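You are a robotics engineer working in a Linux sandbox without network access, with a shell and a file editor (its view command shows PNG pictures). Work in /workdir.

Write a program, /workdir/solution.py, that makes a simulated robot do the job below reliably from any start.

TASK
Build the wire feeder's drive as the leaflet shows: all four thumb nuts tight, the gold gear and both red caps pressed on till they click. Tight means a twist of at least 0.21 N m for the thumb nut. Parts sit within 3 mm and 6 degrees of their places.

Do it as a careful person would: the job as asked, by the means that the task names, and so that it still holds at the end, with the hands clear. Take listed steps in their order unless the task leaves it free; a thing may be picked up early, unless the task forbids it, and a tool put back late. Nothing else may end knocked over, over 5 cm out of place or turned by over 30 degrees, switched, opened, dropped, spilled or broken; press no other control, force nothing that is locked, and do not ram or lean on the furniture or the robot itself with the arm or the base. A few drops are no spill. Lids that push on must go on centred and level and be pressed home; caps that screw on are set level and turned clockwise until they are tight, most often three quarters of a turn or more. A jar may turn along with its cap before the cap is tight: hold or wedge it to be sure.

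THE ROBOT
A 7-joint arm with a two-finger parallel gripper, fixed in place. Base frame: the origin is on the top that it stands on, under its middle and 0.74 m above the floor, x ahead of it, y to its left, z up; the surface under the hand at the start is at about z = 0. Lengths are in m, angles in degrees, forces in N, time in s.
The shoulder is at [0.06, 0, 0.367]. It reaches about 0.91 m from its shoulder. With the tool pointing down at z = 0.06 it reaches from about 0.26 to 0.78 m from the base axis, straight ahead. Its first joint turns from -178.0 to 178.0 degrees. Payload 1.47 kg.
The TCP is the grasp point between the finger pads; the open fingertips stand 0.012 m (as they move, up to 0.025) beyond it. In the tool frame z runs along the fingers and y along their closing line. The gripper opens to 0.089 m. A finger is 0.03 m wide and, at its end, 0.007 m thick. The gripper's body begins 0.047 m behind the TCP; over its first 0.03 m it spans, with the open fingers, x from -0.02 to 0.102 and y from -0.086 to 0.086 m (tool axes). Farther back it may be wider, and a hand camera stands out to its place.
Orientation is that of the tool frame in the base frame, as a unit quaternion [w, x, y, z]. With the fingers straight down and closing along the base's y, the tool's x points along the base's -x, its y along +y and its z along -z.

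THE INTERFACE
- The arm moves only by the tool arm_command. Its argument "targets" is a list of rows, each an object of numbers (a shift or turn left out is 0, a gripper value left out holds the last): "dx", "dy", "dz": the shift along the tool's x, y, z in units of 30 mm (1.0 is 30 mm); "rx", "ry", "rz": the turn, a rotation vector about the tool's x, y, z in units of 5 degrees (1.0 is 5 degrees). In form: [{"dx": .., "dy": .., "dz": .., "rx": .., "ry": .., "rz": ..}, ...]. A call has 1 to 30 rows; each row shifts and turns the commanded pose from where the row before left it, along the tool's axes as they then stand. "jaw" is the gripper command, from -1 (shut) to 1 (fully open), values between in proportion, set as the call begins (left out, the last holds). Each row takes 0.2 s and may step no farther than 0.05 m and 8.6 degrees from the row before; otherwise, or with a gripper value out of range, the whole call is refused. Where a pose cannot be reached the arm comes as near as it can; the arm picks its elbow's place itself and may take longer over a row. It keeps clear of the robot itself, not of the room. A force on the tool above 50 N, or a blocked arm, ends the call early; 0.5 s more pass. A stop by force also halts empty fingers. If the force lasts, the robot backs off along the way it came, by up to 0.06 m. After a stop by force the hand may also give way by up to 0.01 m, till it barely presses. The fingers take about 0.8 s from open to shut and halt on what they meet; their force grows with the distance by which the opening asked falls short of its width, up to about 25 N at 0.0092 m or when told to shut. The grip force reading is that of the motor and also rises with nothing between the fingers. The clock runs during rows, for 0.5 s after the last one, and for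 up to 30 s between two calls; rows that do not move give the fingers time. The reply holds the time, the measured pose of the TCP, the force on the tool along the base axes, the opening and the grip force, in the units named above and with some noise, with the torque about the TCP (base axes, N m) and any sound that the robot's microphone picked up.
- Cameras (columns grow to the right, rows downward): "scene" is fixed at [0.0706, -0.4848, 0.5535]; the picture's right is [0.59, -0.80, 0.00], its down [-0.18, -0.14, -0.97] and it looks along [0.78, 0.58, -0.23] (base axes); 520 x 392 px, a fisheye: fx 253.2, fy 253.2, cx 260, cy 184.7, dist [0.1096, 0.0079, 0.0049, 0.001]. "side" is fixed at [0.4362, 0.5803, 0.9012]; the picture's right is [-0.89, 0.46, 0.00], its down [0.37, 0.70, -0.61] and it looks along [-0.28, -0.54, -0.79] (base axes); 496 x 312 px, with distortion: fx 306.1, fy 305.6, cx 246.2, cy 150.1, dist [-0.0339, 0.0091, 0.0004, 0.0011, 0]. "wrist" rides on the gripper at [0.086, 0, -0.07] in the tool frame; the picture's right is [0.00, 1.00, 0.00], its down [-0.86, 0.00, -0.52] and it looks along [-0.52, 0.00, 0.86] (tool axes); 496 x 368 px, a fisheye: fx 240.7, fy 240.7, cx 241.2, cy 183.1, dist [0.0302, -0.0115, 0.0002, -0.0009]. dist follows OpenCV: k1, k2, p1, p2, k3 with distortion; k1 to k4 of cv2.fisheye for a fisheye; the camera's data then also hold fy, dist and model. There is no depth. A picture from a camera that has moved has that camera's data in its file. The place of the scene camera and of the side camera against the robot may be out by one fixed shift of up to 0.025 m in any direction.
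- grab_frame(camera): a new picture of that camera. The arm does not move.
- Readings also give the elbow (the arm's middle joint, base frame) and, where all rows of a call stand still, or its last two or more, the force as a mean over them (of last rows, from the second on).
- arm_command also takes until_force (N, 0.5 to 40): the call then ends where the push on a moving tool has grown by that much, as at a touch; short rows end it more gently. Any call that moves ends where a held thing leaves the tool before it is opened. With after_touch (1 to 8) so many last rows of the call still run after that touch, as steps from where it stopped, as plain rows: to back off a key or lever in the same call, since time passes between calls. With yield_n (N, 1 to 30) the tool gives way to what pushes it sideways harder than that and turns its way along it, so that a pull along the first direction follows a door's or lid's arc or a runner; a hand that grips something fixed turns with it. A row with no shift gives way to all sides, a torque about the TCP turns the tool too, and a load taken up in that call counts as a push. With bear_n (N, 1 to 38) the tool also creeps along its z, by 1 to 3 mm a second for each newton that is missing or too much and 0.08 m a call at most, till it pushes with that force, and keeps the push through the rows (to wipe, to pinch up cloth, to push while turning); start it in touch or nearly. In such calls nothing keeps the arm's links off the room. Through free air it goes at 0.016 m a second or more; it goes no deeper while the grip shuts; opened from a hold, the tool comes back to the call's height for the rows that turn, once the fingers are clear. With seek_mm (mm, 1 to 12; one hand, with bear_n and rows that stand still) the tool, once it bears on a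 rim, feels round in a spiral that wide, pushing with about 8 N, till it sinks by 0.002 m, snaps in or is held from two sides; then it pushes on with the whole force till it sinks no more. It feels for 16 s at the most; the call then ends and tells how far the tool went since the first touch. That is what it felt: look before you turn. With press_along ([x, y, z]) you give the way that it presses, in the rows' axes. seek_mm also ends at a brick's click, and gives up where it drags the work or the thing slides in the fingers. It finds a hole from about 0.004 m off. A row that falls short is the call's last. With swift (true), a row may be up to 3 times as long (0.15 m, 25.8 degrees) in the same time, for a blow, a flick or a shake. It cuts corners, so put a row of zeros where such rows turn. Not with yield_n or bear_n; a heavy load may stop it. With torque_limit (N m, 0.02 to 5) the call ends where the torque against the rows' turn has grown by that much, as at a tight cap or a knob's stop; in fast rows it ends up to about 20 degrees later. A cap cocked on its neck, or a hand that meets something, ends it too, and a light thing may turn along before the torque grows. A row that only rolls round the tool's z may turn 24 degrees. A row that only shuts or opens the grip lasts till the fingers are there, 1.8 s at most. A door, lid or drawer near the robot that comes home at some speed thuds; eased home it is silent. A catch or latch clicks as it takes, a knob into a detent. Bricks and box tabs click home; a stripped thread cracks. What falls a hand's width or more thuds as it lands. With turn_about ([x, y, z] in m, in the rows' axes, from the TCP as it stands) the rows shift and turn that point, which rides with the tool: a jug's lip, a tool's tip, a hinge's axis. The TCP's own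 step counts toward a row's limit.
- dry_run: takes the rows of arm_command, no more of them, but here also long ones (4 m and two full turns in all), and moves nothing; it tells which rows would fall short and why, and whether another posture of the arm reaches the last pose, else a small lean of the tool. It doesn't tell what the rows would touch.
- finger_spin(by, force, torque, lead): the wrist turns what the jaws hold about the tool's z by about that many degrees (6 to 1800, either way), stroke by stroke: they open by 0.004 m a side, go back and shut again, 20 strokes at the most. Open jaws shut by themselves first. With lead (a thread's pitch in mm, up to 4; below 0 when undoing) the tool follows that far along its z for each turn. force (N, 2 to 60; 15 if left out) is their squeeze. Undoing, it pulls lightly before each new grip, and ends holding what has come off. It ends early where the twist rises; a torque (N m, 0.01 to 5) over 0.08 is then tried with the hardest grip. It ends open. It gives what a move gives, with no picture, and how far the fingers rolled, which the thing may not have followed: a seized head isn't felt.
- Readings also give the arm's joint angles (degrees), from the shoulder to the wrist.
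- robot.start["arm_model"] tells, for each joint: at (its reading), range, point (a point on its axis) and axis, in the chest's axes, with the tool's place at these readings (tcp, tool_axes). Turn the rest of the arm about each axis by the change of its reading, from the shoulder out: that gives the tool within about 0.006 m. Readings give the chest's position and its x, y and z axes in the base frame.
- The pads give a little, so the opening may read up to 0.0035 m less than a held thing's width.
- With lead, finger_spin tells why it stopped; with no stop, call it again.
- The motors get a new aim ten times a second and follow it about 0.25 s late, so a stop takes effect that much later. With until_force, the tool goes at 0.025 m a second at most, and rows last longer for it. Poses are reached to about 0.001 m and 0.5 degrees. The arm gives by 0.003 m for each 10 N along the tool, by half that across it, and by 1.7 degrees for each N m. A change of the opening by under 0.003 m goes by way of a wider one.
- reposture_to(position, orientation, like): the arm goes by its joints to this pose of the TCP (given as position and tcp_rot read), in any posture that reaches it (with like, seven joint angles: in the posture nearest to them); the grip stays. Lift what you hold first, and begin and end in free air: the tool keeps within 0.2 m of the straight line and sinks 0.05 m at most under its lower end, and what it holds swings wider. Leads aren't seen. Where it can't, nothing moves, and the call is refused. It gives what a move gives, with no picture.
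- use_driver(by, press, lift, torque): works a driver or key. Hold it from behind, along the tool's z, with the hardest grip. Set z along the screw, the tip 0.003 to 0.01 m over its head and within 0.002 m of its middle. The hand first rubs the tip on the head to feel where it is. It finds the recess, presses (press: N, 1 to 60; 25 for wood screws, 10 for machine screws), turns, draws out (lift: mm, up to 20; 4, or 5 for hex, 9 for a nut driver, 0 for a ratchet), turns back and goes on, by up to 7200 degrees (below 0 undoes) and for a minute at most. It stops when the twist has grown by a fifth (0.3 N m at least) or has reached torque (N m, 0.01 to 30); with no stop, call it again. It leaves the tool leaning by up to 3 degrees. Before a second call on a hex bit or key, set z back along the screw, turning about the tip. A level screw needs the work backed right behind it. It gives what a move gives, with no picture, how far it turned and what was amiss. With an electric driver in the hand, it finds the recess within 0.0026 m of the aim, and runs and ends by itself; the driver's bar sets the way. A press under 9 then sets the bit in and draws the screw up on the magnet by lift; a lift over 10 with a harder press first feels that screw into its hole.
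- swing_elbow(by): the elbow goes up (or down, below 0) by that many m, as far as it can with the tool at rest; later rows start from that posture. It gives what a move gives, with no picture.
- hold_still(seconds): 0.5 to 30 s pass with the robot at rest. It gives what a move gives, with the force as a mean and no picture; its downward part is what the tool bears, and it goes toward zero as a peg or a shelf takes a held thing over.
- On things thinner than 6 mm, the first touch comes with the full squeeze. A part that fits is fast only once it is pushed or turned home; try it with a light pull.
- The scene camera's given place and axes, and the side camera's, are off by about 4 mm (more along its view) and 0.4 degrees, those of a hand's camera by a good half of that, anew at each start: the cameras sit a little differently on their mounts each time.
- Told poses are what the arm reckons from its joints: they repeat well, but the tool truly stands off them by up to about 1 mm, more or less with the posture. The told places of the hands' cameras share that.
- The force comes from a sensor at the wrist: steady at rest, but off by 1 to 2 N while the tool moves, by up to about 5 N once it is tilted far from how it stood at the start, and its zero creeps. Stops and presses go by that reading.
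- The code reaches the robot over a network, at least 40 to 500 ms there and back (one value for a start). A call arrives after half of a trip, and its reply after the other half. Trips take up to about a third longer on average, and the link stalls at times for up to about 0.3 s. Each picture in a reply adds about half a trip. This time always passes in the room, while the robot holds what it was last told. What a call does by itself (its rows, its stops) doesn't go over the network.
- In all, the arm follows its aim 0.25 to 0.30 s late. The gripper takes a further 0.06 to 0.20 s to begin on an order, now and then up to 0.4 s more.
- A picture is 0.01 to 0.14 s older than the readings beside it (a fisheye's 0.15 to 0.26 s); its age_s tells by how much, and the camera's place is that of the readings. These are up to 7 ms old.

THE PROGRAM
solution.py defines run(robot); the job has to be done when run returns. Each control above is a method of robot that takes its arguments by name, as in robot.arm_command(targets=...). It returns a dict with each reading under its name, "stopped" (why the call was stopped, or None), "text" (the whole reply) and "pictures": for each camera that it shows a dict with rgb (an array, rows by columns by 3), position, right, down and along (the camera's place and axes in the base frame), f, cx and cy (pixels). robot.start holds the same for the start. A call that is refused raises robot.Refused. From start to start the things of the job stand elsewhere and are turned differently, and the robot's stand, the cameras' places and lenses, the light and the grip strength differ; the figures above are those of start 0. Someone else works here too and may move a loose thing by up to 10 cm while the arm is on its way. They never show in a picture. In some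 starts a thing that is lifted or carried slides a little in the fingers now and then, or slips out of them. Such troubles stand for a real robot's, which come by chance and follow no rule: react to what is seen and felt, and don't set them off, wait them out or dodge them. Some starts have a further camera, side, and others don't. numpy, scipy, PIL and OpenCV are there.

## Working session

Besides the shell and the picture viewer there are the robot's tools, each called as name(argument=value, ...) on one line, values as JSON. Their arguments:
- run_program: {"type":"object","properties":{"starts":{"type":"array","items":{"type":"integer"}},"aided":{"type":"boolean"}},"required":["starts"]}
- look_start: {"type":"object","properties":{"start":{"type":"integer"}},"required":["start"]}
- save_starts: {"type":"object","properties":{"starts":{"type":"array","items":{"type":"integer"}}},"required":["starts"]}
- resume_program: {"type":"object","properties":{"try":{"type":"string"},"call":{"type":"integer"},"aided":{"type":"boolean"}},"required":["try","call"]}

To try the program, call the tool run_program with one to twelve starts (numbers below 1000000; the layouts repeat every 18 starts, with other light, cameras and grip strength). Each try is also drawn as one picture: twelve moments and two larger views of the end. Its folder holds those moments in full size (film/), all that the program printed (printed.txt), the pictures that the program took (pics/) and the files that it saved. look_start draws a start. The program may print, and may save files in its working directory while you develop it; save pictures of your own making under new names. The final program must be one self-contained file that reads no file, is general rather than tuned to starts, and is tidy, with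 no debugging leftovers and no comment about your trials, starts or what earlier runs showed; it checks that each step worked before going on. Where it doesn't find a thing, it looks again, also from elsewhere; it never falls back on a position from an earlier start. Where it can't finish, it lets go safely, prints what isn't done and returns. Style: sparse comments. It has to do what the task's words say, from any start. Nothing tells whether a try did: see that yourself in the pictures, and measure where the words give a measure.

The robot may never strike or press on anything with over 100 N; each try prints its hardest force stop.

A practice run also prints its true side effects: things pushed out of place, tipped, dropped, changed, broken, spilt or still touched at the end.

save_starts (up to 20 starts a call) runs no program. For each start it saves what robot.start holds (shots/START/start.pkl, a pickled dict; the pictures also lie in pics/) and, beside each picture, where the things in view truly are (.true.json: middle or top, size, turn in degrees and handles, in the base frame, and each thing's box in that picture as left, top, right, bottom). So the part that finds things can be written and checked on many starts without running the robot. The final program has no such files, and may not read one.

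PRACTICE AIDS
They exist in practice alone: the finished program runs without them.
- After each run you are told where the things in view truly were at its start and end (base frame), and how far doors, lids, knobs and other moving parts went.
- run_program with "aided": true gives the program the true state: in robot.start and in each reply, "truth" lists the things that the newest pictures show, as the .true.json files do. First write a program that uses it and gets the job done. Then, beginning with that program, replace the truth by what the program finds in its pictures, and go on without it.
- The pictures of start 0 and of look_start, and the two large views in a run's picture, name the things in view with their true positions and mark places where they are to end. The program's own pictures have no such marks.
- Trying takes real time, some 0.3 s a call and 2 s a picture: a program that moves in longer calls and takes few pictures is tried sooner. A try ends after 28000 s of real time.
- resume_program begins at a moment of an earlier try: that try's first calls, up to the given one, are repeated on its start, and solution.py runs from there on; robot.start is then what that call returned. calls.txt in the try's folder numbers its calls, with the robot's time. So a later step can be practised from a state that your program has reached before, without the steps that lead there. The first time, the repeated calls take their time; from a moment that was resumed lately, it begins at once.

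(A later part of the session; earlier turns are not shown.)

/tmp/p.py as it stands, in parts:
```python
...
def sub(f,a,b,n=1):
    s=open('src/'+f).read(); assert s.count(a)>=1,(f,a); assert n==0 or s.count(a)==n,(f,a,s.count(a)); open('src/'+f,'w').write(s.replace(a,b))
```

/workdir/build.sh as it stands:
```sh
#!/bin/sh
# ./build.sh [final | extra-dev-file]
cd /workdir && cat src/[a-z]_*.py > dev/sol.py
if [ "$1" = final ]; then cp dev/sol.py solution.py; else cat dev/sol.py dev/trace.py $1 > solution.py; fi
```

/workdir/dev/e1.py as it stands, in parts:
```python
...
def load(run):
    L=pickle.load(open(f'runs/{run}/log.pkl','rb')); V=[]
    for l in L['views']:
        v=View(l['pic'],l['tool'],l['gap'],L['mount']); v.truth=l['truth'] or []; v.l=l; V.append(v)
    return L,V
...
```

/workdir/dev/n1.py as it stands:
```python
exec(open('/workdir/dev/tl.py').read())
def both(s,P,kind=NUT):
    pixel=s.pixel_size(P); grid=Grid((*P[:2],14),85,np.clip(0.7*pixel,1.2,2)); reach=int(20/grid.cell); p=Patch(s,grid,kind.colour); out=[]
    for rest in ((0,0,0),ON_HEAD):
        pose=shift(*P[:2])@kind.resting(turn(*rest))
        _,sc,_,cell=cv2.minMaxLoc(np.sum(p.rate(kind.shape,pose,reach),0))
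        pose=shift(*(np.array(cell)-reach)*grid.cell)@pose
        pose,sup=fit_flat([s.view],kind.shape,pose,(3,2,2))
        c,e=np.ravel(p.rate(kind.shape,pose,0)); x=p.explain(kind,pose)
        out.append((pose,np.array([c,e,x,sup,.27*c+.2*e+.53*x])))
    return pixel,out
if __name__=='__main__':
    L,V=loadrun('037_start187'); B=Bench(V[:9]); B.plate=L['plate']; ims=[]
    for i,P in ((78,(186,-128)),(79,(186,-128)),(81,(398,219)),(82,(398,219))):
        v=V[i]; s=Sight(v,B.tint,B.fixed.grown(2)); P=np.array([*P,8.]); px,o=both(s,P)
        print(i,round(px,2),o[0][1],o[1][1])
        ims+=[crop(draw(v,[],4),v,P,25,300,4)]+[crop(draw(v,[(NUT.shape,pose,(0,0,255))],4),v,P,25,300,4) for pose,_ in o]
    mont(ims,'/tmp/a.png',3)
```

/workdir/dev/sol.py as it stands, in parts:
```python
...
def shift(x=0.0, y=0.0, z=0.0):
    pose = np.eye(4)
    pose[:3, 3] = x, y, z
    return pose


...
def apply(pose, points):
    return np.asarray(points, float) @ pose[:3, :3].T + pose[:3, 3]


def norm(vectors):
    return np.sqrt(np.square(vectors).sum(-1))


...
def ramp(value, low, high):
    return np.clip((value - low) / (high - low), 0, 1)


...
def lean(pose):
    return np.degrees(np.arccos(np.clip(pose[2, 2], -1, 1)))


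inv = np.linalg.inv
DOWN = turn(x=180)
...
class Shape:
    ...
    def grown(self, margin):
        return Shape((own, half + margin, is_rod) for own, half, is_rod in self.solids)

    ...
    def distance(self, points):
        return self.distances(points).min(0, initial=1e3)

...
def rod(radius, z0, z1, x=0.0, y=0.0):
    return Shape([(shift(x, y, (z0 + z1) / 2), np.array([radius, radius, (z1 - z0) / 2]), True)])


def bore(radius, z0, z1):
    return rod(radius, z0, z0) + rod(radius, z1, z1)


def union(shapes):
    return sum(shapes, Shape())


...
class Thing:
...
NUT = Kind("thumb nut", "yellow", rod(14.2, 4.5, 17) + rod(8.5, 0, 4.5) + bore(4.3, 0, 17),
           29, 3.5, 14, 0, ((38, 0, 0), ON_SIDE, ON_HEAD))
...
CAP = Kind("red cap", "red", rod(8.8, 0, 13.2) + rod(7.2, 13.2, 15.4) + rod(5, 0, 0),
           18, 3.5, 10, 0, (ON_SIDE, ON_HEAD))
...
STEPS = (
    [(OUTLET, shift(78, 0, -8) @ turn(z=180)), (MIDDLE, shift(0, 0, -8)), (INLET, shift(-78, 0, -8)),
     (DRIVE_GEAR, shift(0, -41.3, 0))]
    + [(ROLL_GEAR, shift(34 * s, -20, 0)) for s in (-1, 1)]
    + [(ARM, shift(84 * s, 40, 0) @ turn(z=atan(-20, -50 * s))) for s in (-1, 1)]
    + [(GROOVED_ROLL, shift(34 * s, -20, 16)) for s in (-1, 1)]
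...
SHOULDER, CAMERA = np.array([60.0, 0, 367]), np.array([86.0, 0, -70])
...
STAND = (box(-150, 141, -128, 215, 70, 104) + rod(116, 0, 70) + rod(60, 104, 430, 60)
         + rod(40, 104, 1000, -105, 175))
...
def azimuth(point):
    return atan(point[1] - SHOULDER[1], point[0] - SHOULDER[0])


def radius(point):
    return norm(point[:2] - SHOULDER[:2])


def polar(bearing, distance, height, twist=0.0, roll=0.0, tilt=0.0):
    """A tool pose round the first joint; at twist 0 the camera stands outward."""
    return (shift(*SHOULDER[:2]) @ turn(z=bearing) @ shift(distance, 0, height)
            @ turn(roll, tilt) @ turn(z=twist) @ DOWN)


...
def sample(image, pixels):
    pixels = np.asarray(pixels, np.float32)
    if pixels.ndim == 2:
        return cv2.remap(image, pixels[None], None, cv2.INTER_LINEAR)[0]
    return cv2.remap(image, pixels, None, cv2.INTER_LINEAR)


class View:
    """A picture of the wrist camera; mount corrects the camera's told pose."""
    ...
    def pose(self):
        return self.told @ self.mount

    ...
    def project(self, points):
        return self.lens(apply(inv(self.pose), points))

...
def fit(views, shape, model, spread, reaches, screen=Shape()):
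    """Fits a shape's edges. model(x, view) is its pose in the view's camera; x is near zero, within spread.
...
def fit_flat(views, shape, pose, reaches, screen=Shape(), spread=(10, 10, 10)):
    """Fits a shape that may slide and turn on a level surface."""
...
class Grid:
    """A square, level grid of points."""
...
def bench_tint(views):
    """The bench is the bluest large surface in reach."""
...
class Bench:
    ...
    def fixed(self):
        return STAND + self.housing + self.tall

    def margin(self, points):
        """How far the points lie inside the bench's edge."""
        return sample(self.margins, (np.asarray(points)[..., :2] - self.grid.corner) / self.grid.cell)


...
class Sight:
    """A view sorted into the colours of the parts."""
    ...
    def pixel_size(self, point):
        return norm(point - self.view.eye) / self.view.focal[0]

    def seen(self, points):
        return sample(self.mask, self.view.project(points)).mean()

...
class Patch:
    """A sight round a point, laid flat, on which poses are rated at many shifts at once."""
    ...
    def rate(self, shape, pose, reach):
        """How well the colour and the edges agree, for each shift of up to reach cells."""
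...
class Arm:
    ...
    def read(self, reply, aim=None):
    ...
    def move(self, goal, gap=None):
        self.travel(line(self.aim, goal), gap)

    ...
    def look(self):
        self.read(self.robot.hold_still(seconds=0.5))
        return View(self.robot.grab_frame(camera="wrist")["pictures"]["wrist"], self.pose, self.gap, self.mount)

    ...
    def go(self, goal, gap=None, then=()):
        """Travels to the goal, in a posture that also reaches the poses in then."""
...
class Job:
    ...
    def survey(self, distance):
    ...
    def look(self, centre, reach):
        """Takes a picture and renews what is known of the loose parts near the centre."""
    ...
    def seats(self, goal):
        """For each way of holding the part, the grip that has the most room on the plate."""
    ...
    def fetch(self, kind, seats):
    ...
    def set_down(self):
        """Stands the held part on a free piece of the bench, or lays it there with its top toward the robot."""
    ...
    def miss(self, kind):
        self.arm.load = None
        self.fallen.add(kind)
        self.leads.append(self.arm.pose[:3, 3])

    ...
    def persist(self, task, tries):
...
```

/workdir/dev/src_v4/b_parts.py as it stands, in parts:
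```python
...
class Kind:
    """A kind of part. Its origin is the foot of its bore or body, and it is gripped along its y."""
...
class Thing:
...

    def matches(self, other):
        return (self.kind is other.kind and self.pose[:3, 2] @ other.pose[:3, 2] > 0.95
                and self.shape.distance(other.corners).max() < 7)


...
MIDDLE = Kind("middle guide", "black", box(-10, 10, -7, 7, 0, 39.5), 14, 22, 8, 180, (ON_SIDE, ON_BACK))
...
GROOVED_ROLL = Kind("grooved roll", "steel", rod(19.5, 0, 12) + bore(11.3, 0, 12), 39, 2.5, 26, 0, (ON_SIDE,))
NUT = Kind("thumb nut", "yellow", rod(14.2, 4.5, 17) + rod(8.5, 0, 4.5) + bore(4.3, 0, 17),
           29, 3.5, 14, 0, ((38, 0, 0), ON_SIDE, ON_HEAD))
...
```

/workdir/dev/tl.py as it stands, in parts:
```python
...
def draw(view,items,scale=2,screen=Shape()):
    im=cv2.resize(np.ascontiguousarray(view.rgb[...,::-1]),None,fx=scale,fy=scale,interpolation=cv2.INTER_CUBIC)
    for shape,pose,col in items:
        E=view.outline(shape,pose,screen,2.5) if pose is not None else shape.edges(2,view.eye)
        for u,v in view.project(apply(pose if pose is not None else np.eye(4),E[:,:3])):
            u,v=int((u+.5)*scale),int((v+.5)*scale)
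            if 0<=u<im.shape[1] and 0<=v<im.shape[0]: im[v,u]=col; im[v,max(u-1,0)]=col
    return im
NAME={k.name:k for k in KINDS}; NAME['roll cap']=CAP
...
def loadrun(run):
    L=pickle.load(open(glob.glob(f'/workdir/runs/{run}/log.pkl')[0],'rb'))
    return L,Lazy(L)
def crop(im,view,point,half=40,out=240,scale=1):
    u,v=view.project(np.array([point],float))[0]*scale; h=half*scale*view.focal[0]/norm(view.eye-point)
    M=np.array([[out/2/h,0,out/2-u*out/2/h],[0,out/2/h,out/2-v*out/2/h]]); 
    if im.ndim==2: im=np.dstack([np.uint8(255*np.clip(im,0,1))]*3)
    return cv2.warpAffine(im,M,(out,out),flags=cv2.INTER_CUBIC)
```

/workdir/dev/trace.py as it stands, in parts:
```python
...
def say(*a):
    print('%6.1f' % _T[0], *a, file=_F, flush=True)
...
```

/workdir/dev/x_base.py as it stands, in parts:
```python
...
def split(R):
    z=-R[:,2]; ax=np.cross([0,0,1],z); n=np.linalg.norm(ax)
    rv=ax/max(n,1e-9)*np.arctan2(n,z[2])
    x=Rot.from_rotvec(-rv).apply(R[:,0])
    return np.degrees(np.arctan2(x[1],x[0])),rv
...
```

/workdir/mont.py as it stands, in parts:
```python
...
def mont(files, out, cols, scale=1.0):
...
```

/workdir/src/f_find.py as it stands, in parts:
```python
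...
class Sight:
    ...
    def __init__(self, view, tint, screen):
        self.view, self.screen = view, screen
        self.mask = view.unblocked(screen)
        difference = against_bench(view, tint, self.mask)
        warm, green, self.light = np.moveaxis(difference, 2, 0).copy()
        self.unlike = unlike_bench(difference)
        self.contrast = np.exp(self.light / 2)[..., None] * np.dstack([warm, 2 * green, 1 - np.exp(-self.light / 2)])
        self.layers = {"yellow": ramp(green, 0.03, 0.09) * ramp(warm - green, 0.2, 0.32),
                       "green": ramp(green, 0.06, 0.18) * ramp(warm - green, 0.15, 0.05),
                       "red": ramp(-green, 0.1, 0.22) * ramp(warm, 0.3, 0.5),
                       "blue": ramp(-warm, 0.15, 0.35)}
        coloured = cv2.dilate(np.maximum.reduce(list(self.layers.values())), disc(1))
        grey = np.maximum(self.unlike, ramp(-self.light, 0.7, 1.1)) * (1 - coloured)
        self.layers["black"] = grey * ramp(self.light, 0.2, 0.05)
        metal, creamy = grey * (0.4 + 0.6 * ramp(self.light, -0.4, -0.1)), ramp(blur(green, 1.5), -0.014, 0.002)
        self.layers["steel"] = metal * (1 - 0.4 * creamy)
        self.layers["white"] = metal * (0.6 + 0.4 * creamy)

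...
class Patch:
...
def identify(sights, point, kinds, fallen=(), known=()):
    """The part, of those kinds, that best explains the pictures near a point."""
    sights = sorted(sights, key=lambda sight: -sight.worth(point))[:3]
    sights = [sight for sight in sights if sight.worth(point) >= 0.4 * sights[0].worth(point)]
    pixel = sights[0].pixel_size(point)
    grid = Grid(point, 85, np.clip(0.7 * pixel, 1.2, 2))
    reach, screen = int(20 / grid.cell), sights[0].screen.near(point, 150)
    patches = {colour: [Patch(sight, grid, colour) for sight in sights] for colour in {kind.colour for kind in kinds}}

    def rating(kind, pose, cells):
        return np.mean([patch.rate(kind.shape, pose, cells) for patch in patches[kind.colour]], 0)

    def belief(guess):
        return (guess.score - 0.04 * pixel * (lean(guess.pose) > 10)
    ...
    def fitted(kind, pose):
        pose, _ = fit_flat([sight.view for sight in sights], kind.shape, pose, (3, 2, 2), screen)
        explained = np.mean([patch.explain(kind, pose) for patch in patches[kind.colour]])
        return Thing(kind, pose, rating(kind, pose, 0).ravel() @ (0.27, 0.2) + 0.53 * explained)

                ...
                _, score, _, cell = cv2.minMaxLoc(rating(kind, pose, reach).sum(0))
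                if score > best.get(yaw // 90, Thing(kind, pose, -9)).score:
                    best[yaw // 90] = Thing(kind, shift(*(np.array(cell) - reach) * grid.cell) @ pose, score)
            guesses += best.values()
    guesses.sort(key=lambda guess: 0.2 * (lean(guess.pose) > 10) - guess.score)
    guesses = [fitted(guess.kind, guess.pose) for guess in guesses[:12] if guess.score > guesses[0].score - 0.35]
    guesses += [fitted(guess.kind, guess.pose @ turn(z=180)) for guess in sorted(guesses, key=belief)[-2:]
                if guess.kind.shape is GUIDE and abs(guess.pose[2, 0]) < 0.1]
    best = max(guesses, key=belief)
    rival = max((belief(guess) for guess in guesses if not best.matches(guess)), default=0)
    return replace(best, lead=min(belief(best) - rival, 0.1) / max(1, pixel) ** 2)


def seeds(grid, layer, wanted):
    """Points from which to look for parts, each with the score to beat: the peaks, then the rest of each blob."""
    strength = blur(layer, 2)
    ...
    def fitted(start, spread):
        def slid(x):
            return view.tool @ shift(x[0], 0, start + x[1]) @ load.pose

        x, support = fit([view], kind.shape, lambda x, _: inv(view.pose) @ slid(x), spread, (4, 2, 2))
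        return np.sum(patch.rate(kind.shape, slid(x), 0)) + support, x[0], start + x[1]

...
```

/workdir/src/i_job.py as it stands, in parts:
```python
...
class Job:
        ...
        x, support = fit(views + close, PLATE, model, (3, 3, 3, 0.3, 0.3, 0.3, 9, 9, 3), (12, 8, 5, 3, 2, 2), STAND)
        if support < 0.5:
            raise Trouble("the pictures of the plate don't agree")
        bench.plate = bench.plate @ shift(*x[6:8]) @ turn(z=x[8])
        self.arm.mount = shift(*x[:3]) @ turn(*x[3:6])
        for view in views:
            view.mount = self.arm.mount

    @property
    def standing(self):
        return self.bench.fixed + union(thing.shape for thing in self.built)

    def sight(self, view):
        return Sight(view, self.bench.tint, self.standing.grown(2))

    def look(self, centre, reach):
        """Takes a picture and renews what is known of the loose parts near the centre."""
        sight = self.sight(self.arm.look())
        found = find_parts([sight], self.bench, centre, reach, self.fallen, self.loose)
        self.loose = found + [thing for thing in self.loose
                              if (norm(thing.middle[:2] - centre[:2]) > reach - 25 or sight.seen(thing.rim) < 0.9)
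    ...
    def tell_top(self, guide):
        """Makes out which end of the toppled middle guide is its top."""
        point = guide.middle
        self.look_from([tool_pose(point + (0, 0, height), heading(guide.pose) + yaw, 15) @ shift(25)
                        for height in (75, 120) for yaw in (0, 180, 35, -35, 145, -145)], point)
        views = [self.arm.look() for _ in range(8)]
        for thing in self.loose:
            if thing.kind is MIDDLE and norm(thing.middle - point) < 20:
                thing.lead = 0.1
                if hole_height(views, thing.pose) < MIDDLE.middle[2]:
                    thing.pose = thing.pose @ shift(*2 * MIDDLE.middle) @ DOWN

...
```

```bash
cd /workdir; df -h . | tail -1; cat > dev/n3.py <<'E'
__name__='x'; exec(open('/workdir/dev/n1.py').read())
H=pickle.load(open('dev/head.pkl','rb')); ims=[]
def ring(s,pose):
    P=pose[:3,3]; pixel=s.pixel_size(P); grid=Grid((*P[:2],14),85,np.clip(0.7*pixel,1.2,2)); p=Patch(s,grid,'yellow')
    return float(np.ravel(p.rate(rod(8.5,0,4.5)+rod(14,4.5,4.5)*0 if 0 else rod(8.5,0,4.5),pose,0)[1])[0])
if 1:
  for run,i,l,m,tint,t in H:
    v=View(l['pic'],l['tool'],l['gap'],m); s=Sight(v,tint,STAND); P=1000*np.array(t['centre']); k=NAME[t['name']]
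    if s.seen(Grid(P,25,5).points)<0.9 or s.pixel_size(P)>1.7: continue
    px,o=both(s,P,k); print(run,i,k.name,round(px,2),o[0][1],o[1][1], round(ring(s,o[1][0]),2) if k is NUT else '')
    ims.append(crop(draw(v,[],4),v,P,28,200,4))
  mont(ims,'/tmp/a.png',7)
E
time OPENBLAS_NUM_THREADS=1 python3 dev/n3.py
```

```text
/dev/vda        252G  9.1G   73G  12% /
017_start20 34 thumb nut 1.19 [0.79 0.8  0.8  0.81 0.8 ] [0.74 0.72 0.8  0.85 0.77] 0.5
017_start20 35 thumb nut 0.73 [0.74 0.81 0.52 0.67 0.64] [0.64 0.81 0.55 0.85 0.63] 0.78
017_start31 28 roll gear 1.09 [0.42 0.36 0.17 0.15 0.28] [0.56 0.84 0.77 0.73 0.73] 
017_start31 29 roll gear 0.73 [0.28 0.36 0.12 0.19 0.21] [0.68 0.8  0.68 0.58 0.7 ] 
017_start31 30 roll gear 1.32 [0.27 0.38 0.38 0.25 0.35] [0.61 0.73 0.63 0.83 0.64] 
023_start2 67 roll gear 1.02 [0.46 0.36 0.15 0.16 0.28] [0.58 0.75 0.71 0.72 0.68] 
023_start2 68 roll gear 0.69 [0.19 0.39 0.18 0.17 0.22] [0.64 0.85 0.77 0.5  0.75] 
023_start6 43 drive gear 1.27 [0.23 0.52 0.54 0.37 0.45] [0.57 0.82 0.72 0.89 0.7 ] 
023_start6 44 drive gear 0.7 [0.43 0.55 0.57 0.31 0.53] [0.74 0.83 0.76 0.53 0.77] 
025_start72 48 thumb nut 1.46 [0.35 0.71 0.67 0.69 0.59] [0.34 0.73 0.63 0.75 0.57] 0.64
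025_start72 51 thumb nut 1.45 [0.48 0.73 0.68 0.72 0.63] [0.45 0.75 0.63 0.75 0.6 ] 0.62
025_start72 54 thumb nut 1.45 [0.39 0.72 0.67 0.65 0.61] [0.39 0.74 0.65 0.76 0.6 ] 0.64
025_start72 55 thumb nut 0.66 [0.17 0.41 0.2  0.18 0.23] [0.26 0.55 0.23 0.42 0.3 ] 0.67
025_start72 56 thumb nut 1.16 [0.6  0.81 0.72 0.69 0.71] [0.59 0.78 0.7  0.78 0.68] 0.64
029_start13 44 thumb nut 0.9 [0.38 0.67 0.38 0.81 0.44] [0.42 0.69 0.38 0.83 0.45] 0.75
029_start13 45 thumb nut 1.03 [-0.33  0.47  0.12  0.42  0.07] [-0.27  0.16  0.2   0.14  0.06] 0.2
029_start13 46 thumb nut 1.07 [0.12 0.42 0.28 0.37 0.27] [0.32 0.46 0.38 0.22 0.38] 0.54
029_start13 48 thumb nut 0.89 [0.43 0.69 0.38 0.83 0.45] [0.45 0.7  0.38 0.87 0.46] 0.74
029_start13 49 thumb nut 1.03 [-0.12  0.45  0.08  0.27  0.1 ] [-0.12  0.36  0.11  0.2   0.1 ] 0.34
029_start13 50 thumb nut 1.07 [0.17 0.42 0.29 0.38 0.28] [0.28 0.41 0.35 0.28 0.34] 0.59
033_start147 48 thumb nut 1.08 [0.66 0.8  0.69 0.76 0.7 ] [0.65 0.7  0.7  0.72 0.68] 0.46
real	0m4.945s
user	0m4.365s
sys	0m0.413s
```

View /tmp/a.png

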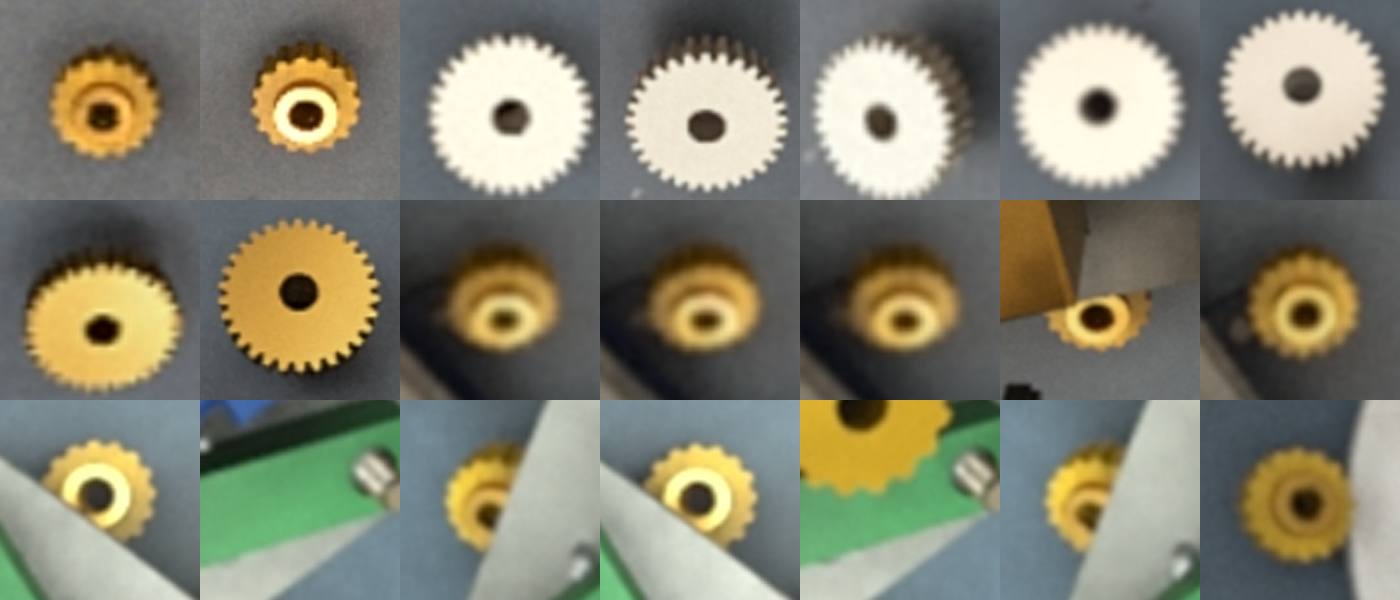

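```bash
cd /workdir; cat > dev/n4.py <<'E'
__name__='x'; exec(open('/workdir/dev/n1.py').read())
D=[]
def add(tag,s,P,up):
    if s.seen(Grid(P,22,5).points)<0.95 or s.pixel_size(P)>1.9: return
    px,o=both(s,P)
    if max(o[0][1][-1],o[1][1][-1])<0.4: return
    grid=Grid((*P[:2],14),85,np.clip(0.7*px,1.2,2)); p=Patch(s,grid,'yellow'); v=s.view
    f=[float(np.ravel(p.rate(rod(8.5,0,4.5),o[1][0],0)[1])[0])]
    f.append(fit([v],rod(8.5,0,4.5),lambda x,_: inv(v.pose)@o[1][0]@shift(*x),(.01,),(2,))[1])
    r,a=np.meshgrid(np.linspace(7,11.5,6),np.radians(np.arange(0,360,15)))
    face=sample(v.tint[...,2].copy(),v.project(apply(o[0][0],np.dstack([r*np.cos(a),r*np.sin(a),0*r+17]))))
    f.append(face.std()); 
    face=sample(v.log,v.project(apply(o[0][0],np.dstack([r*np.cos(a),r*np.sin(a),0*r+17]))))
    f.append(face[...,1].std()); f.append((face[...,0]-face[...,1]).std())
    D.append((tag,up,px,o[1][1][-1]-o[0][1][-1],o[1][1][3]-o[0][1][3],*f))
for run,i,l,m,tint,t in pickle.load(open('dev/head.pkl','rb')):
    if t['name']=='thumb nut': add(f'{run}/{i}',Sight(View(l['pic'],l['tool'],l['gap'],m),tint,STAND),1000*np.array(t['centre']),0)
L,V=loadrun('037_start187'); tint=bench_tint(V[:9])
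for i,P in ((78,(186,-128)),(79,(186,-128)),(81,(398,219)),(82,(398,219))): add(f'187/{i}',Sight(V[i],tint,STAND),np.array([*P,8.]),0)
for run,B,m,sv,ls in pickle.load(open('dev/reg.pkl','rb')):
    for i,l in ls[::2]:
        ts=[t for t in l['truth'] or [] if t['name']=='thumb nut' and t.get('tilt',0)<3 and t['centre'][2]<.02]
        if ts:
            s=Sight(View(l['pic'],l['tool'],l['gap'],m),B.tint,B.fixed.grown(2))
            for t in ts: add(f'{run}/{i}',s,1000*np.array(t['centre']),1)
pickle.dump(D,open('/tmp/D.pkl','wb'))
for d in D:
    if not d[1]: print(d[0],np.array(d[2:]).round(3).tolist())
U=np.array([d[2:] for d in D if d[1]]); print(len(U)); np.set_printoptions(precision=3)
for lo,hi in ((0,1),(1,1.3),(1.3,1.9)):
    u=U[(U[:,0]>lo)&(U[:,0]<=hi)]; print(len(u)); print(np.percentile(u,[50,90,98,100],axis=0))
E
time OPENBLAS_NUM_THREADS=1 python3 dev/n4.py
```

```text
017_start20/34 [1.189, -0.032, 0.038, 0.501, 0.644, 0.151, 0.125, 0.035]
017_start20/35 [0.728, -0.009, 0.186, 0.761, 0.903, 0.299, 0.253, 0.13]
025_start72/48 [1.458, -0.024, 0.065, 0.617, 0.622, 0.199, 0.181, 0.057]
025_start72/51 [1.451, -0.032, 0.03, 0.626, 0.591, 0.19, 0.179, 0.054]
025_start72/54 [1.448, -0.007, 0.107, 0.641, 0.682, 0.205, 0.188, 0.06]
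025_start72/56 [1.164, -0.023, 0.089, 0.664, 0.72, 0.192, 0.17, 0.056]
029_start13/44 [0.896, 0.015, 0.026, 0.728, 0.933, 0.151, 0.155, 0.062]
029_start13/48 [0.89, 0.008, 0.041, 0.725, 0.945, 0.156, 0.154, 0.059]
033_start147/48 [1.075, -0.018, -0.044, 0.449, 0.508, 0.055, 0.065, 0.02]
187/78 [1.373, -0.031, 0.064, 0.532, 0.641, 0.251, 0.211, 0.056]
187/79 [0.691, -0.007, 0.188, 0.716, 0.875, 0.341, 0.302, 0.068]
187/81 [1.129, -0.026, 0.046, 0.444, 0.703, 0.126, 0.104, 0.028]
187/82 [0.69, 0.017, 0.247, 0.7, 0.892, 0.267, 0.218, 0.068]
118
72
[[ 0.695 -0.125 -0.432  0.243  0.     0.024  0.016  0.006]
 [ 0.9   -0.107 -0.328  0.391  0.225  0.049  0.052  0.012]
 [ 0.99  -0.1   -0.289  0.414  0.269  0.066  0.086  0.026]
 [ 0.999 -0.086 -0.275  0.436  0.293  0.099  0.105  0.044]]
33
[[ 1.149 -0.149 -0.359  0.321  0.266  0.019  0.012  0.009]
 [ 1.261 -0.08  -0.304  0.383  0.319  0.029  0.022  0.013]
 [ 1.271 -0.07  -0.302  0.408  0.34   0.041  0.028  0.022]
 [ 1.271 -0.067 -0.301  0.409  0.344  0.041  0.034  0.03 ]]
13
[[ 1.588 -0.119 -0.36   0.406  0.374  0.031  0.021  0.013]
 [ 1.745 -0.078 -0.313  0.471  0.435  0.044  0.039  0.016]
 [ 1.783 -0.07  -0.144  0.487  0.437  0.069  0.052  0.019]
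 [ 1.789 -0.07  -0.092  0.492  0.438  0.076  0.056  0.021]]
real	1m3.006s
user	0m57.445s
sys	0m3.893s
```

```bash
cd /workdir; cp -r src dev/src_v5; cat /tmp/p.py; cat > /tmp/e.py <<'E'
exec(open('/tmp/p.py').read())
sub('f_find.py','''        self.layers = {"yellow": ramp(green, 0.03, 0.09) * ramp(warm - green, 0.2, 0.32),
                       "green": ramp(green, 0.06, 0.18) * ramp(warm - green, 0.15, 0.05),
''','''        glare = ramp(view.smooth[..., :2].min(2), 200, 240)
        golden = warm - green + 0.25 * glare
        self.layers = {"yellow": ramp(green, 0.03, 0.09) * ramp(golden, 0.2, 0.32),
                       "green": ramp(green, 0.06, 0.18) * ramp(golden, 0.15, 0.05),
''')
sub('f_find.py','''    pixel = sights[0].pixel_size(point)
''','''    views, pixel = [sight.view for sight in sights], sights[0].pixel_size(point)
''')
sub('f_find.py','''fit_flat([sight.view for sight in sights], kind.shape''','''fit_flat(views, kind.shape''')
sub('f_find.py','''    best = max(guesses, key=belief)
''','''    best = max(guesses, key=belief)
    if best.kind is NUT and NUT in fallen and lean(best.pose) < 10:
        # A nut has the same outline either way up; only its collar tells.
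        flipped = fitted(NUT, best.upturned)
        if fit_flat(views, COLLAR, flipped.pose, (2,), screen, (0.1, 0.1, 0.1))[1] > 0.47:
            best = flipped
''')
sub('b_parts.py','''    def matches(self, other):''','''    @property
    def upturned(self):
        return self.pose @ shift(*2 * self.kind.middle) @ DOWN

    def matches(self, other):''')
sub('b_parts.py','''NUT = Kind("thumb nut", "yellow", rod(14.2, 4.5, 17) + rod(8.5, 0, 4.5) + bore(4.3, 0, 17),''','''COLLAR = rod(8.5, 0, 4.5)
NUT = Kind("thumb nut", "yellow", rod(14.2, 4.5, 17) + COLLAR + bore(4.3, 0, 17),''')
sub('i_job.py','''thing.pose = thing.pose @ shift(*2 * MIDDLE.middle) @ DOWN''','''thing.pose = thing.upturned''')
E
python3 /tmp/e.py; grep -n "^DOWN" src/*.py; ./build.sh; cp /tmp/reg.txt /tmp/reg_old.txt; time OPENBLAS_NUM_THREADS=1 python3 dev/reg.py; diff /tmp/reg_old.txt /tmp/reg.txt | head -40
```

```text
import re
def sub(f,a,b,n=1):
    s=open('src/'+f).read(); assert s.count(a)>=1,(f,a); assert n==0 or s.count(a)==n,(f,a,s.count(a)); open('src/'+f,'w').write(s.replace(a,b))
src/a_geometry.py:60:DOWN = turn(x=180)
Counter({'ok': 1429, ('EXTRA', False): 215, ('EXTRA', True): 52, ('POSE', False): 1}) survey 7.8 s look 0.74 s
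208d207
< EXTRA 155/S thumb nut [314. -90.   8.] 0.74
209a209
> EXTRA 155/S thumb nut [314. -90.   8.] 0.74
real	8m4.336s
user	14m45.609s
sys	0m34.345s
```

```bash
cd /workdir; cat src/h_grip.py; cat dev/trace.py
```

```text
# ---------------------------------------------------------------- grips

APPROACH = 50
NARROW, RELEASE, WIDE = 4, 6, 12    # how much wider than a part the fingers stand


@dataclass
class Grip:
    tool: np.ndarray            # the tool's pose as it shuts
    held: np.ndarray            # the part's pose in the tool
    width: float
    cost: float
    seat: np.ndarray = None     # the part's pose on the plate; None if it has to be set down and gripped anew
    opening: float = 0.0

    def __lt__(self, other):
        return self.cost < other.cost

    @property
    def before(self):
        return self.tool @ shift(z=-APPROACH)


def spun(thing):
    return [thing.pose @ turn(z=angle) for angle in range(0, 360, thing.kind.period or 10)]


def holds(kind):
    """The part's poses in the tool with which it can be fitted."""
    return [inv(shift(kind.offset, 0, kind.tips + tip(kind.width)) @ turn(z=flip) @ DOWN)
            for flip in ((0, 180) if kind.offset or kind.period == 360 else (0,))]


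def fitting_grips(thing, seats):
    if lean(thing.pose) < 10:
        for seat, pose in product(seats, spun(thing)):
            yield Grip(pose @ inv(seat.held), seat.held, seat.width, seat.cost, seat.seat)


def landing(kind, held):
    """What it costs to set a held part down, upright or else on its side, and the tool's tilt for that."""
    tilts = np.arange(-62, 41, 2)
    x, y, z = -np.outer(held[0, :3], np.sin(np.radians(tilts))) - np.outer(held[2, :3], np.cos(np.radians(tilts)))
    off_upright = atan(np.hypot(x, y), z)
    off_side = atan(np.hypot(x, z), np.abs(y)) if kind.period else off_upright - 90
    costs = np.minimum((3 * off_upright / kind.width) ** 2, 24 + (3 * off_side / kind.width) ** 2) + tilts ** 2 / 500
    return costs.min(), tilts[costs.argmin()]


def pinches(thing):
    """The level lines along which a part can be pinched: their frame, the width, points of touch, what sticks out."""
    for solid in thing.shape.solids:
        own, half, is_rod = solid
        rest = Shape(other for other in thing.shape.solids if other is not solid).edges(2)[:, :3]
        for way in [turn(z=angle) for angle in range(0, 360, 18 if is_rod else 90)] + [turn(x=90), turn(x=-90)]:
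            x, y, z = (own @ way)[:3, 1]
            size = np.abs(half @ way[:3, :3])
            if is_rod:
                size = half * (0, 1, 1) if way[2, 2] > 0.5 else size * (0.7, 1, 0.7)
            if half.min() >= 5 and abs(z) < 0.15:
                face = size * np.array(list(product(np.linspace(-1, 1, 13), [0], np.linspace(-1, 1, 13))))
                yield tool_pose(own[:3, 3], atan(y, x) + 90), 2 * size[1], apply(own @ way, face), rest


def regrips(thing):
    """Grips for bringing a part into the open or standing it up."""
    corners = thing.corners

    def grounded(tips, width):
        lowest = apply(tips, list(product((-15, 15), (-width / 2 - 13, width / 2 + 13), [0])))[:, 2].min()
        return tips @ shift(z=max(0, corners[:, 2].min() + 1.5 - lowest) / tips[2, 2])

    for (level, width, face, rest), tilt in product(pinches(thing), (-60, -50, -30, -15, 0, 15, 30, 40)):
        centred, options = level @ turn(y=-tilt) @ shift(z=9), []
        cost, later = landing(thing.kind, inv(centred) @ thing.pose)
        up = tool_pose((0, 0, 0), 0, later)[2, :3]
        for aside in range(-20, 21, 4):
            local = inv(grounded(centred @ shift(aside), width))
            touch, snag = apply(local, face), apply(local, rest)
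            touch = touch[(np.abs(touch[:, 0]) < 12.5) & (touch[:, 2] < -1.5)]
            snag = (np.abs(snag[:, 0]) < 17) & (np.abs(snag[:, 1]) > width / 2 + 0.5) & (snag[:, 2] < 1.5)
            if len(touch) and (span := norm(np.ptp(touch, axis=0))) > 4 and not snag.any():
                drop = max(0, (apply(local, corners) @ up).min() + 15 * abs(up[0]))
                options.append((40 / span + drop / 3 + (touch[:, 0].mean() / 7) ** 2, aside))
        for (flaw, aside), roll in product(sorted(options)[:1 if tilt else 5], (0, -8, 8, -16, 16)):
            tips = grounded(centred @ shift(aside) @ turn(x=roll), width)
            if -apply(inv(tips), face)[:, 2].min() > abs(roll) * width / 45:
                yield Grip(tips @ shift(z=-tip(width)), inv(tips @ turn(x=-roll) @ shift(z=-tip(width))) @ thing.pose,
                           width, cost + flaw + tilt ** 2 / 500 + abs(roll) / 2.5 + ((width - 25) / 15) ** 2)


# ======== dev tracing (not part of the final program)
import pickle, time, traceback
_F = None
_VIEWS = []
_T = [0.0]
np.set_printoptions(suppress=True, precision=1, linewidth=220)
def say(*a):
    print('%6.1f' % _T[0], *a, file=_F, flush=True)
def _fmt(t):
    return '%s %s yaw %.0f lean %.0f sc %.2f+%.2f' % (t.kind.name, t.middle.round(1), heading(t.pose), lean(t.pose), t.score, t.lead)
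class Proxy:
    def __init__(s, r):
        s._r = r; s.start = r.start; s.Refused = r.Refused; s.n = 0
    def __getattr__(s, name):
        def call(**kw):
            s.n += 1
            try:
                o = getattr(s._r, name)(**kw)
            except s._r.Refused as e:
                say('REFUSED', name, e, {k: v for k, v in kw.items() if k != 'targets'}); raise
            if name == 'grab_frame':
                s.truth = o.get('truth'); say('#%d pic %d' % (s.n, len(_VIEWS))); s.pic = o['pictures']['wrist']; return o
            _T[0] = o['time_s']
            if name == 'hold_still': return o
            a = {k: (round(v, 2) if isinstance(v, float) else v) for k, v in kw.items() if k not in ('targets', 'position', 'orientation', 'like')}
            rows = kw.get('targets', [])
            say('#%d' % s.n, name[:3], len(rows), 'rz%.0f' % (5 * sum(r['rz'] for r in rows)), a or '', (1000 * np.array(o['position'])), 'F', o['force'], 'Tz', o['wrist_torque'][2], 'gap %.1f/%s' % (1000 * o['finger_gap'], o['gripper_force']),
                np.array(o['joint angles']).round().astype(int).tolist(), (o['stopped'] or '')[11:60], o.get('heard') or '', 'SHORT' if 'out of reach' in o['text'] else '')
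            return o
        return call
def _wrap(owner, name, after):
    f = getattr(owner, name) if not isinstance(owner, dict) else owner[name]
    def g(*a, **k):
        t = time.process_time(); r = f(*a, **k); after(r, a, time.process_time() - t); return r
    owner.__setitem__(name, g) if isinstance(owner, dict) else setattr(owner, name, g)
_run = run
def run(robot):
    global _F
    _F = open('out.txt', 'w'); robot = Proxy(robot); job = Job(robot); t0 = time.time()
    _wrap(Arm, 'look', lambda r, a, t: _VIEWS.append(dict(pic=robot.pic, tool=r.tool, gap=a[0].gap, truth=robot.truth, call=robot.n, built=len(job.built), load=a[0].load and (a[0].load.kind.name, a[0].load.pose.copy()))))
    _wrap(globals(), 'find_parts', lambda r, a, t: say('found %.1fs' % t, *['\n         ' + _fmt(x) for x in r]))
    _wrap(globals(), 'find_load', lambda r, a, t: say('load', np.round(r, 1)))
    _wrap(Job, 'calibrate', lambda r, a, t: say('plate', a[1].plate[:3, 3], round(heading(a[1].plate), 2), 'mount', a[0].arm.mount[:3, 3], rotvec(a[0].arm.mount).round(2).tolist()))
    _wrap(Job, 'best_grip', lambda r, a, t: say('grip %.1fs' % t, _fmt(a[1]), r and (unpolar(r.tool).round().tolist(), round(float(r.cost), 1), 'slanted' if r.seat is None else '')))
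    _wrap(Job, 'seats', lambda r, a, t: say('===== step', len(job.built), a[1].kind.name, '%.1fs' % t, [(unpolar(g.tool)[:4].round().tolist(), round(float(g.cost), 1)) for g in r]))
    _wrap(Job, 'line_up', lambda r, a, t: say('goal', r[:3, 3], 'plate shift', (r @ job.arm.load.pose - a[1])[:3, 3].round(2).tolist()))
    _wrap(Job, 'lower', lambda r, a, t: say('touch at %.1f' % r))
    _wrap(Job, 'insert', lambda r, a, t: say('seated', (job.arm.pose - a[1])[:3, 3]))
    _wrap(Job, 'snap', lambda r, a, t: say('seated', (job.arm.pose - a[1])[:3, 3]))
    _wrap(Trouble, '__init__', lambda r, a, t: say('TROUBLE', a[1]))
    try:
        DEV(job) if 'DEV' in globals() else job.build()
        if job.built and robot.start.get('truth') is not None:
            m = job.bench.plate[:3, 3]; job.arm.go(polar(azimuth(m), max(radius(m), NEAR), 190), OPEN); job.arm.look()
            T = robot.truth; E = []
            for b in job.built:
                t = min(T, key=lambda t: norm(1000 * np.array(t['centre']) - b.middle) + 99 * (t['name'] != b.kind.name.replace('red', 'roll')))
                e = norm(1000 * np.array(t['centre']) - b.middle)
                y = wrap((t['yaw'] + 180 * (b.kind is OUTLET) - heading(b.pose)) * 360 / b.kind.period) * b.kind.period / 360 if b.kind.period else 0
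                if b.kind is NUT and e > 20: continue
                E.append(e)
                if e > 2.5 or abs(y) > 4 or t.get('tilt', 0) % (180 if b.kind in (GROOVED_ROLL, PRESSURE_ROLL) else 360) > 3: print('OFF', b.kind.name, (1000 * np.array(t['centre']) - b.middle), round(y), t.get('tilt'))
            print('max err %.1f' % max(E))
    except Exception:
        say(traceback.format_exc()); print(traceback.format_exc()[-600:])
    finally:
        pickle.dump(dict(views=_VIEWS, mount=job.arm.mount, plate=job.bench and job.bench.plate), open('log.pkl', 'wb'))
        print('sim %.0f s, real %.0f s, %d calls' % (_T[0], time.time() - t0, robot.n))
```

```bash
cd /workdir; cat > dev/juggle.py <<'E'


def DEV(job):
    import builtins
    rng = np.random.default_rng(int(time.time() * 1000) % 2 ** 31)
    arm, log = job.arm, []
    def quiet(text, *a, **k):
        if k: builtins.print(text, *a, **k)
        else: log.append('(' + ' '.join(text.split()[-3:]) + ')')
    globals()['print'] = quiet
    try:
        job.persist(lambda attempt: job.survey(400 + 40 * attempt) or True, 3)
        for kind, place, n in ((NUT, STEPS[12][1], 9), (CAP, STEPS[16][1], 4)):
            goal = Thing(kind, job.bench.plate @ place)
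            for k in range(n):
                leans = []
                def task(_):
                    grip = job.fetch(kind, job.seats(goal))
                    leans.append(round(lean(grip.tool @ grip.held)))
                    arm.move(shift(z=10) @ grip.before)
                    if grip.seat is None:
                        job.set_down(); return False
                    return True
                ok = job.persist(task, 12)
                log.append(kind.name[-3:] + '>'.join(map(str, leans)) + ('' if ok else ' FAIL'))
                if not ok: break
                arm.look()
                spots = job.bench.spots; others = job.standing + union(t.shape for t in job.loose)
                free = np.minimum(others.distance(spots + (0, 0, 10)), job.bench.margin(spots) - 70) - np.maximum(0, abs(norm(spots[:, :2] - SHOULDER[:2]) - 430) - 90)
                spot = spots[free.argmax()]
                arm.go(polar(azimuth(spot), radius(spot), rng.uniform(70, 130), 0, rng.uniform(-55, -20)))
                say('DROP'); arm.grip(arm.width + 10); job.miss(kind)
                job.loose = [t for t in job.loose if t.kind is not kind]
    finally:
        globals()['print'] = builtins.print
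        print(' '.join(log))
E
./build.sh dev/juggle.py; grep -n "def polar" -A8 src/*.py | head -30
```

```text
src/c_body.py:57:def polar(bearing, distance, height, twist=0.0, roll=0.0, tilt=0.0):
src/c_body.py-58-    """A tool pose round the first joint; at twist 0 the camera stands outward."""
src/c_body.py-59-    return (shift(*SHOULDER[:2]) @ turn(z=bearing) @ shift(distance, 0, height)
src/c_body.py-60-            @ turn(roll, tilt) @ turn(z=twist) @ DOWN)
src/c_body.py-61-
src/c_body.py-62-
src/c_body.py-63-def unpolar(pose):
src/c_body.py-64-    bearing = azimuth(pose[:3, 3])
src/c_body.py-65-    local = turn(z=-bearing) @ pose @ DOWN
```

run_program(starts=[1,2], aided=true)

```text
start 1: the program ran to its end; ended at 97 s after 51 calls; force stops 0; side effects: none; picture: runs/038_start1/film.png
truly, at the start (base frame, m): inlet guide middle [0.675, 0.201, 0.02], turned 166.0 degrees; middle guide middle [0.315, 0.106, 0.02], turned -71.0 degrees; outlet guide middle [0.259, -0.256, 0.02], turned -153.0 degrees; roll gear middle [0.451, -0.009, 0.014], turned -15.0 degrees; grooved roll middle [0.53, 0.055, 0.006], turned 174.0 degrees; pressure arm middle [0.419, 0.322, 0.019], turned 172.0 degrees; pressure roll middle [0.489, 0.186, 0.006], turned 121.0 degrees; roll gear middle [0.248, -0.418, 0.014], turned 46.0 degrees; grooved roll middle [0.07, -0.323, 0.006], turned 143.0 degrees; pressure arm middle [0.245, 0.112, 0.019], turned 22.0 degrees; pressure roll middle [0.146, -0.279, 0.006], turned -11.0 degrees; drive gear middle [0.416, 0.061, 0.012], turned 121.0 degrees; roll cap middle [0.24, 0.212, 0.008], turned 47.0 degrees; thumb nut middle [0.591, 0.002, 0.009], turned -166.0 degrees; thumb nut middle [0.6, 0.163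, 0.009], turned 17.0 degrees; roll cap middle [0.265, -0.317, 0.008], turned 47.0 degrees
truly, at the end (base frame, m): inlet guide middle [0.675, 0.201, 0.02], turned 166.0 degrees; middle guide middle [0.315, 0.106, 0.02], turned -71.0 degrees; outlet guide middle [0.259, -0.256, 0.02], turned -153.0 degrees; roll gear middle [0.451, -0.009, 0.014], turned -15.0 degrees; grooved roll middle [0.53, 0.055, 0.006], turned 174.0 degrees; pressure arm middle [0.419, 0.322, 0.019], turned 172.0 degrees; pressure roll middle [0.489, 0.186, 0.006], turned 121.0 degrees; roll gear middle [0.248, -0.418, 0.014], turned 46.0 degrees; grooved roll middle [0.07, -0.323, 0.006], turned 143.0 degrees; pressure arm middle [0.245, 0.112, 0.019], turned 22.0 degrees; pressure roll middle [0.146, -0.279, 0.006], turned -11.0 degrees; drive gear middle [0.416, 0.061, 0.012], turned 121.0 degrees; roll cap middle [0.24, 0.212, 0.008], turned 47.0 degrees; thumb nut middle [0.028, -0.519, 0.012], turned -126.0 degrees; thumb nut middle [0.6, 0.163, 0.009], turned 17.0 degrees; roll cap middle [0.265, -0.317, 0.008], turned 47.0 degrees
nut0
ion.py", line 1776, in DEV
    say('DROP'); arm.grip(arm.width + 10); job.miss(kind)
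                 ~~~~~~~~^^^^^^^^^^^^^^^^
  File "solution.py", line 1016, in grip
    self.follow([self.aim], gap)
    ~~~~~~~~~~~^^^^^^^^^^^^^^^^^
  File "solution.py", line 994, in follow
    self.read(self.robot.arm_command(targets=rows, **options), batch[-1])
    ~~~~~~~~~^^^^^^^^^^^^^^^^^^^^^^^^^^^^^^^^^^^^^^^^^^^^^^^^^^^^^^^^^^^^
  File "solution.py", line 985, in read
    raise Trouble(f"the {self.load.kind.name} slipped out of the fingers")
<run_path>.Trouble: the thumb nut slipped out of the fingers

sim 97 s, real 74 s, 51 calls

start 2: the program ran to its end; ended at 122 s after 60 calls; force stops 0; side effects: none; picture: runs/038_start2/film.png
truly, at the start (base frame, m): inlet guide middle [0.622, 0.155, 0.02], turned -63.0 degrees; middle guide middle [0.515, 0.135, 0.02], turned -131.0 degrees; outlet guide middle [0.313, -0.311, 0.02], turned 11.0 degrees; roll gear middle [0.531, 0.217, 0.014], turned 86.0 degrees; grooved roll middle [0.67, 0.354, 0.006], turned -25.0 degrees; pressure arm middle [0.356, -0.142, 0.019], turned 70.0 degrees; pressure roll middle [0.278, 0.163, 0.006], turned -50.0 degrees; roll gear middle [0.291, -0.39, 0.014], turned 14.0 degrees; grooved roll middle [0.425, -0.163, 0.006], turned -130.0 degrees; pressure arm middle [0.218, -0.122, 0.019], turned -161.0 degrees; pressure roll middle [-0.044, -0.22, 0.006], turned 86.0 degrees; drive gear middle [0.642, 0.254, 0.012], turned -77.0 degrees; roll cap middle [0.555, 0.07, 0.008], turned 163.0 degrees; thumb nut middle [0.515, 0.041, 0.009], turned -24.0 degrees; thumb nut middle [0.327, 0.222, 0.009], turned 62.0 degrees; roll cap middle [0.083, -0.226, 0.008], turned 36.0 degrees
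truly, at the end (base frame, m): inlet guide middle [0.622, 0.155, 0.02], turned -63.0 degrees; middle guide middle [0.515, 0.135, 0.02], turned -131.0 degrees; outlet guide middle [0.313, -0.311, 0.02], turned 11.0 degrees; roll gear middle [0.531, 0.217, 0.014], turned 86.0 degrees; grooved roll middle [0.67, 0.354, 0.006], turned -25.0 degrees; pressure arm middle [0.356, -0.142, 0.019], turned 70.0 degrees; pressure roll middle [0.278, 0.163, 0.006], turned -50.0 degrees; roll gear middle [0.291, -0.39, 0.014], turned 14.0 degrees; grooved roll middle [0.425, -0.163, 0.006], turned -130.0 degrees; pressure arm middle [0.218, -0.122, 0.019], turned -161.0 degrees; pressure roll middle [-0.044, -0.22, 0.006], turned 86.0 degrees; drive gear middle [0.642, 0.254, 0.012], turned -77.0 degrees; roll cap middle [0.555, 0.07, 0.008], turned 163.0 degrees; thumb nut middle [0.136, -0.355, 0.009], turned -147.0 degrees; thumb nut middle [0.327, 0.222, 0.009], turned 62.0 degrees; roll cap middle [0.083, -0.226, 0.008], turned 36.0 degrees
(where it was.) nut0
ion.py", line 1776, in DEV
    say('DROP'); arm.grip(arm.width + 10); job.miss(kind)
                 ~~~~~~~~^^^^^^^^^^^^^^^^
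  File "solution.py", line 1016, in grip
    self.follow([self.aim], gap)
    ~~~~~~~~~~~^^^^^^^^^^^^^^^^^
  File "solution.py", line 994, in follow
    self.read(self.robot.arm_command(targets=rows, **options), batch[-1])
    ~~~~~~~~~^^^^^^^^^^^^^^^^^^^^^^^^^^^^^^^^^^^^^^^^^^^^^^^^^^^^^^^^^^^^
  File "solution.py", line 985, in read
    raise Trouble(f"the {self.load.kind.name} slipped out of the fingers")
<run_path>.Trouble: the thumb nut slipped out of the fingers

sim 122 s, real 86 s, 60 calls
```

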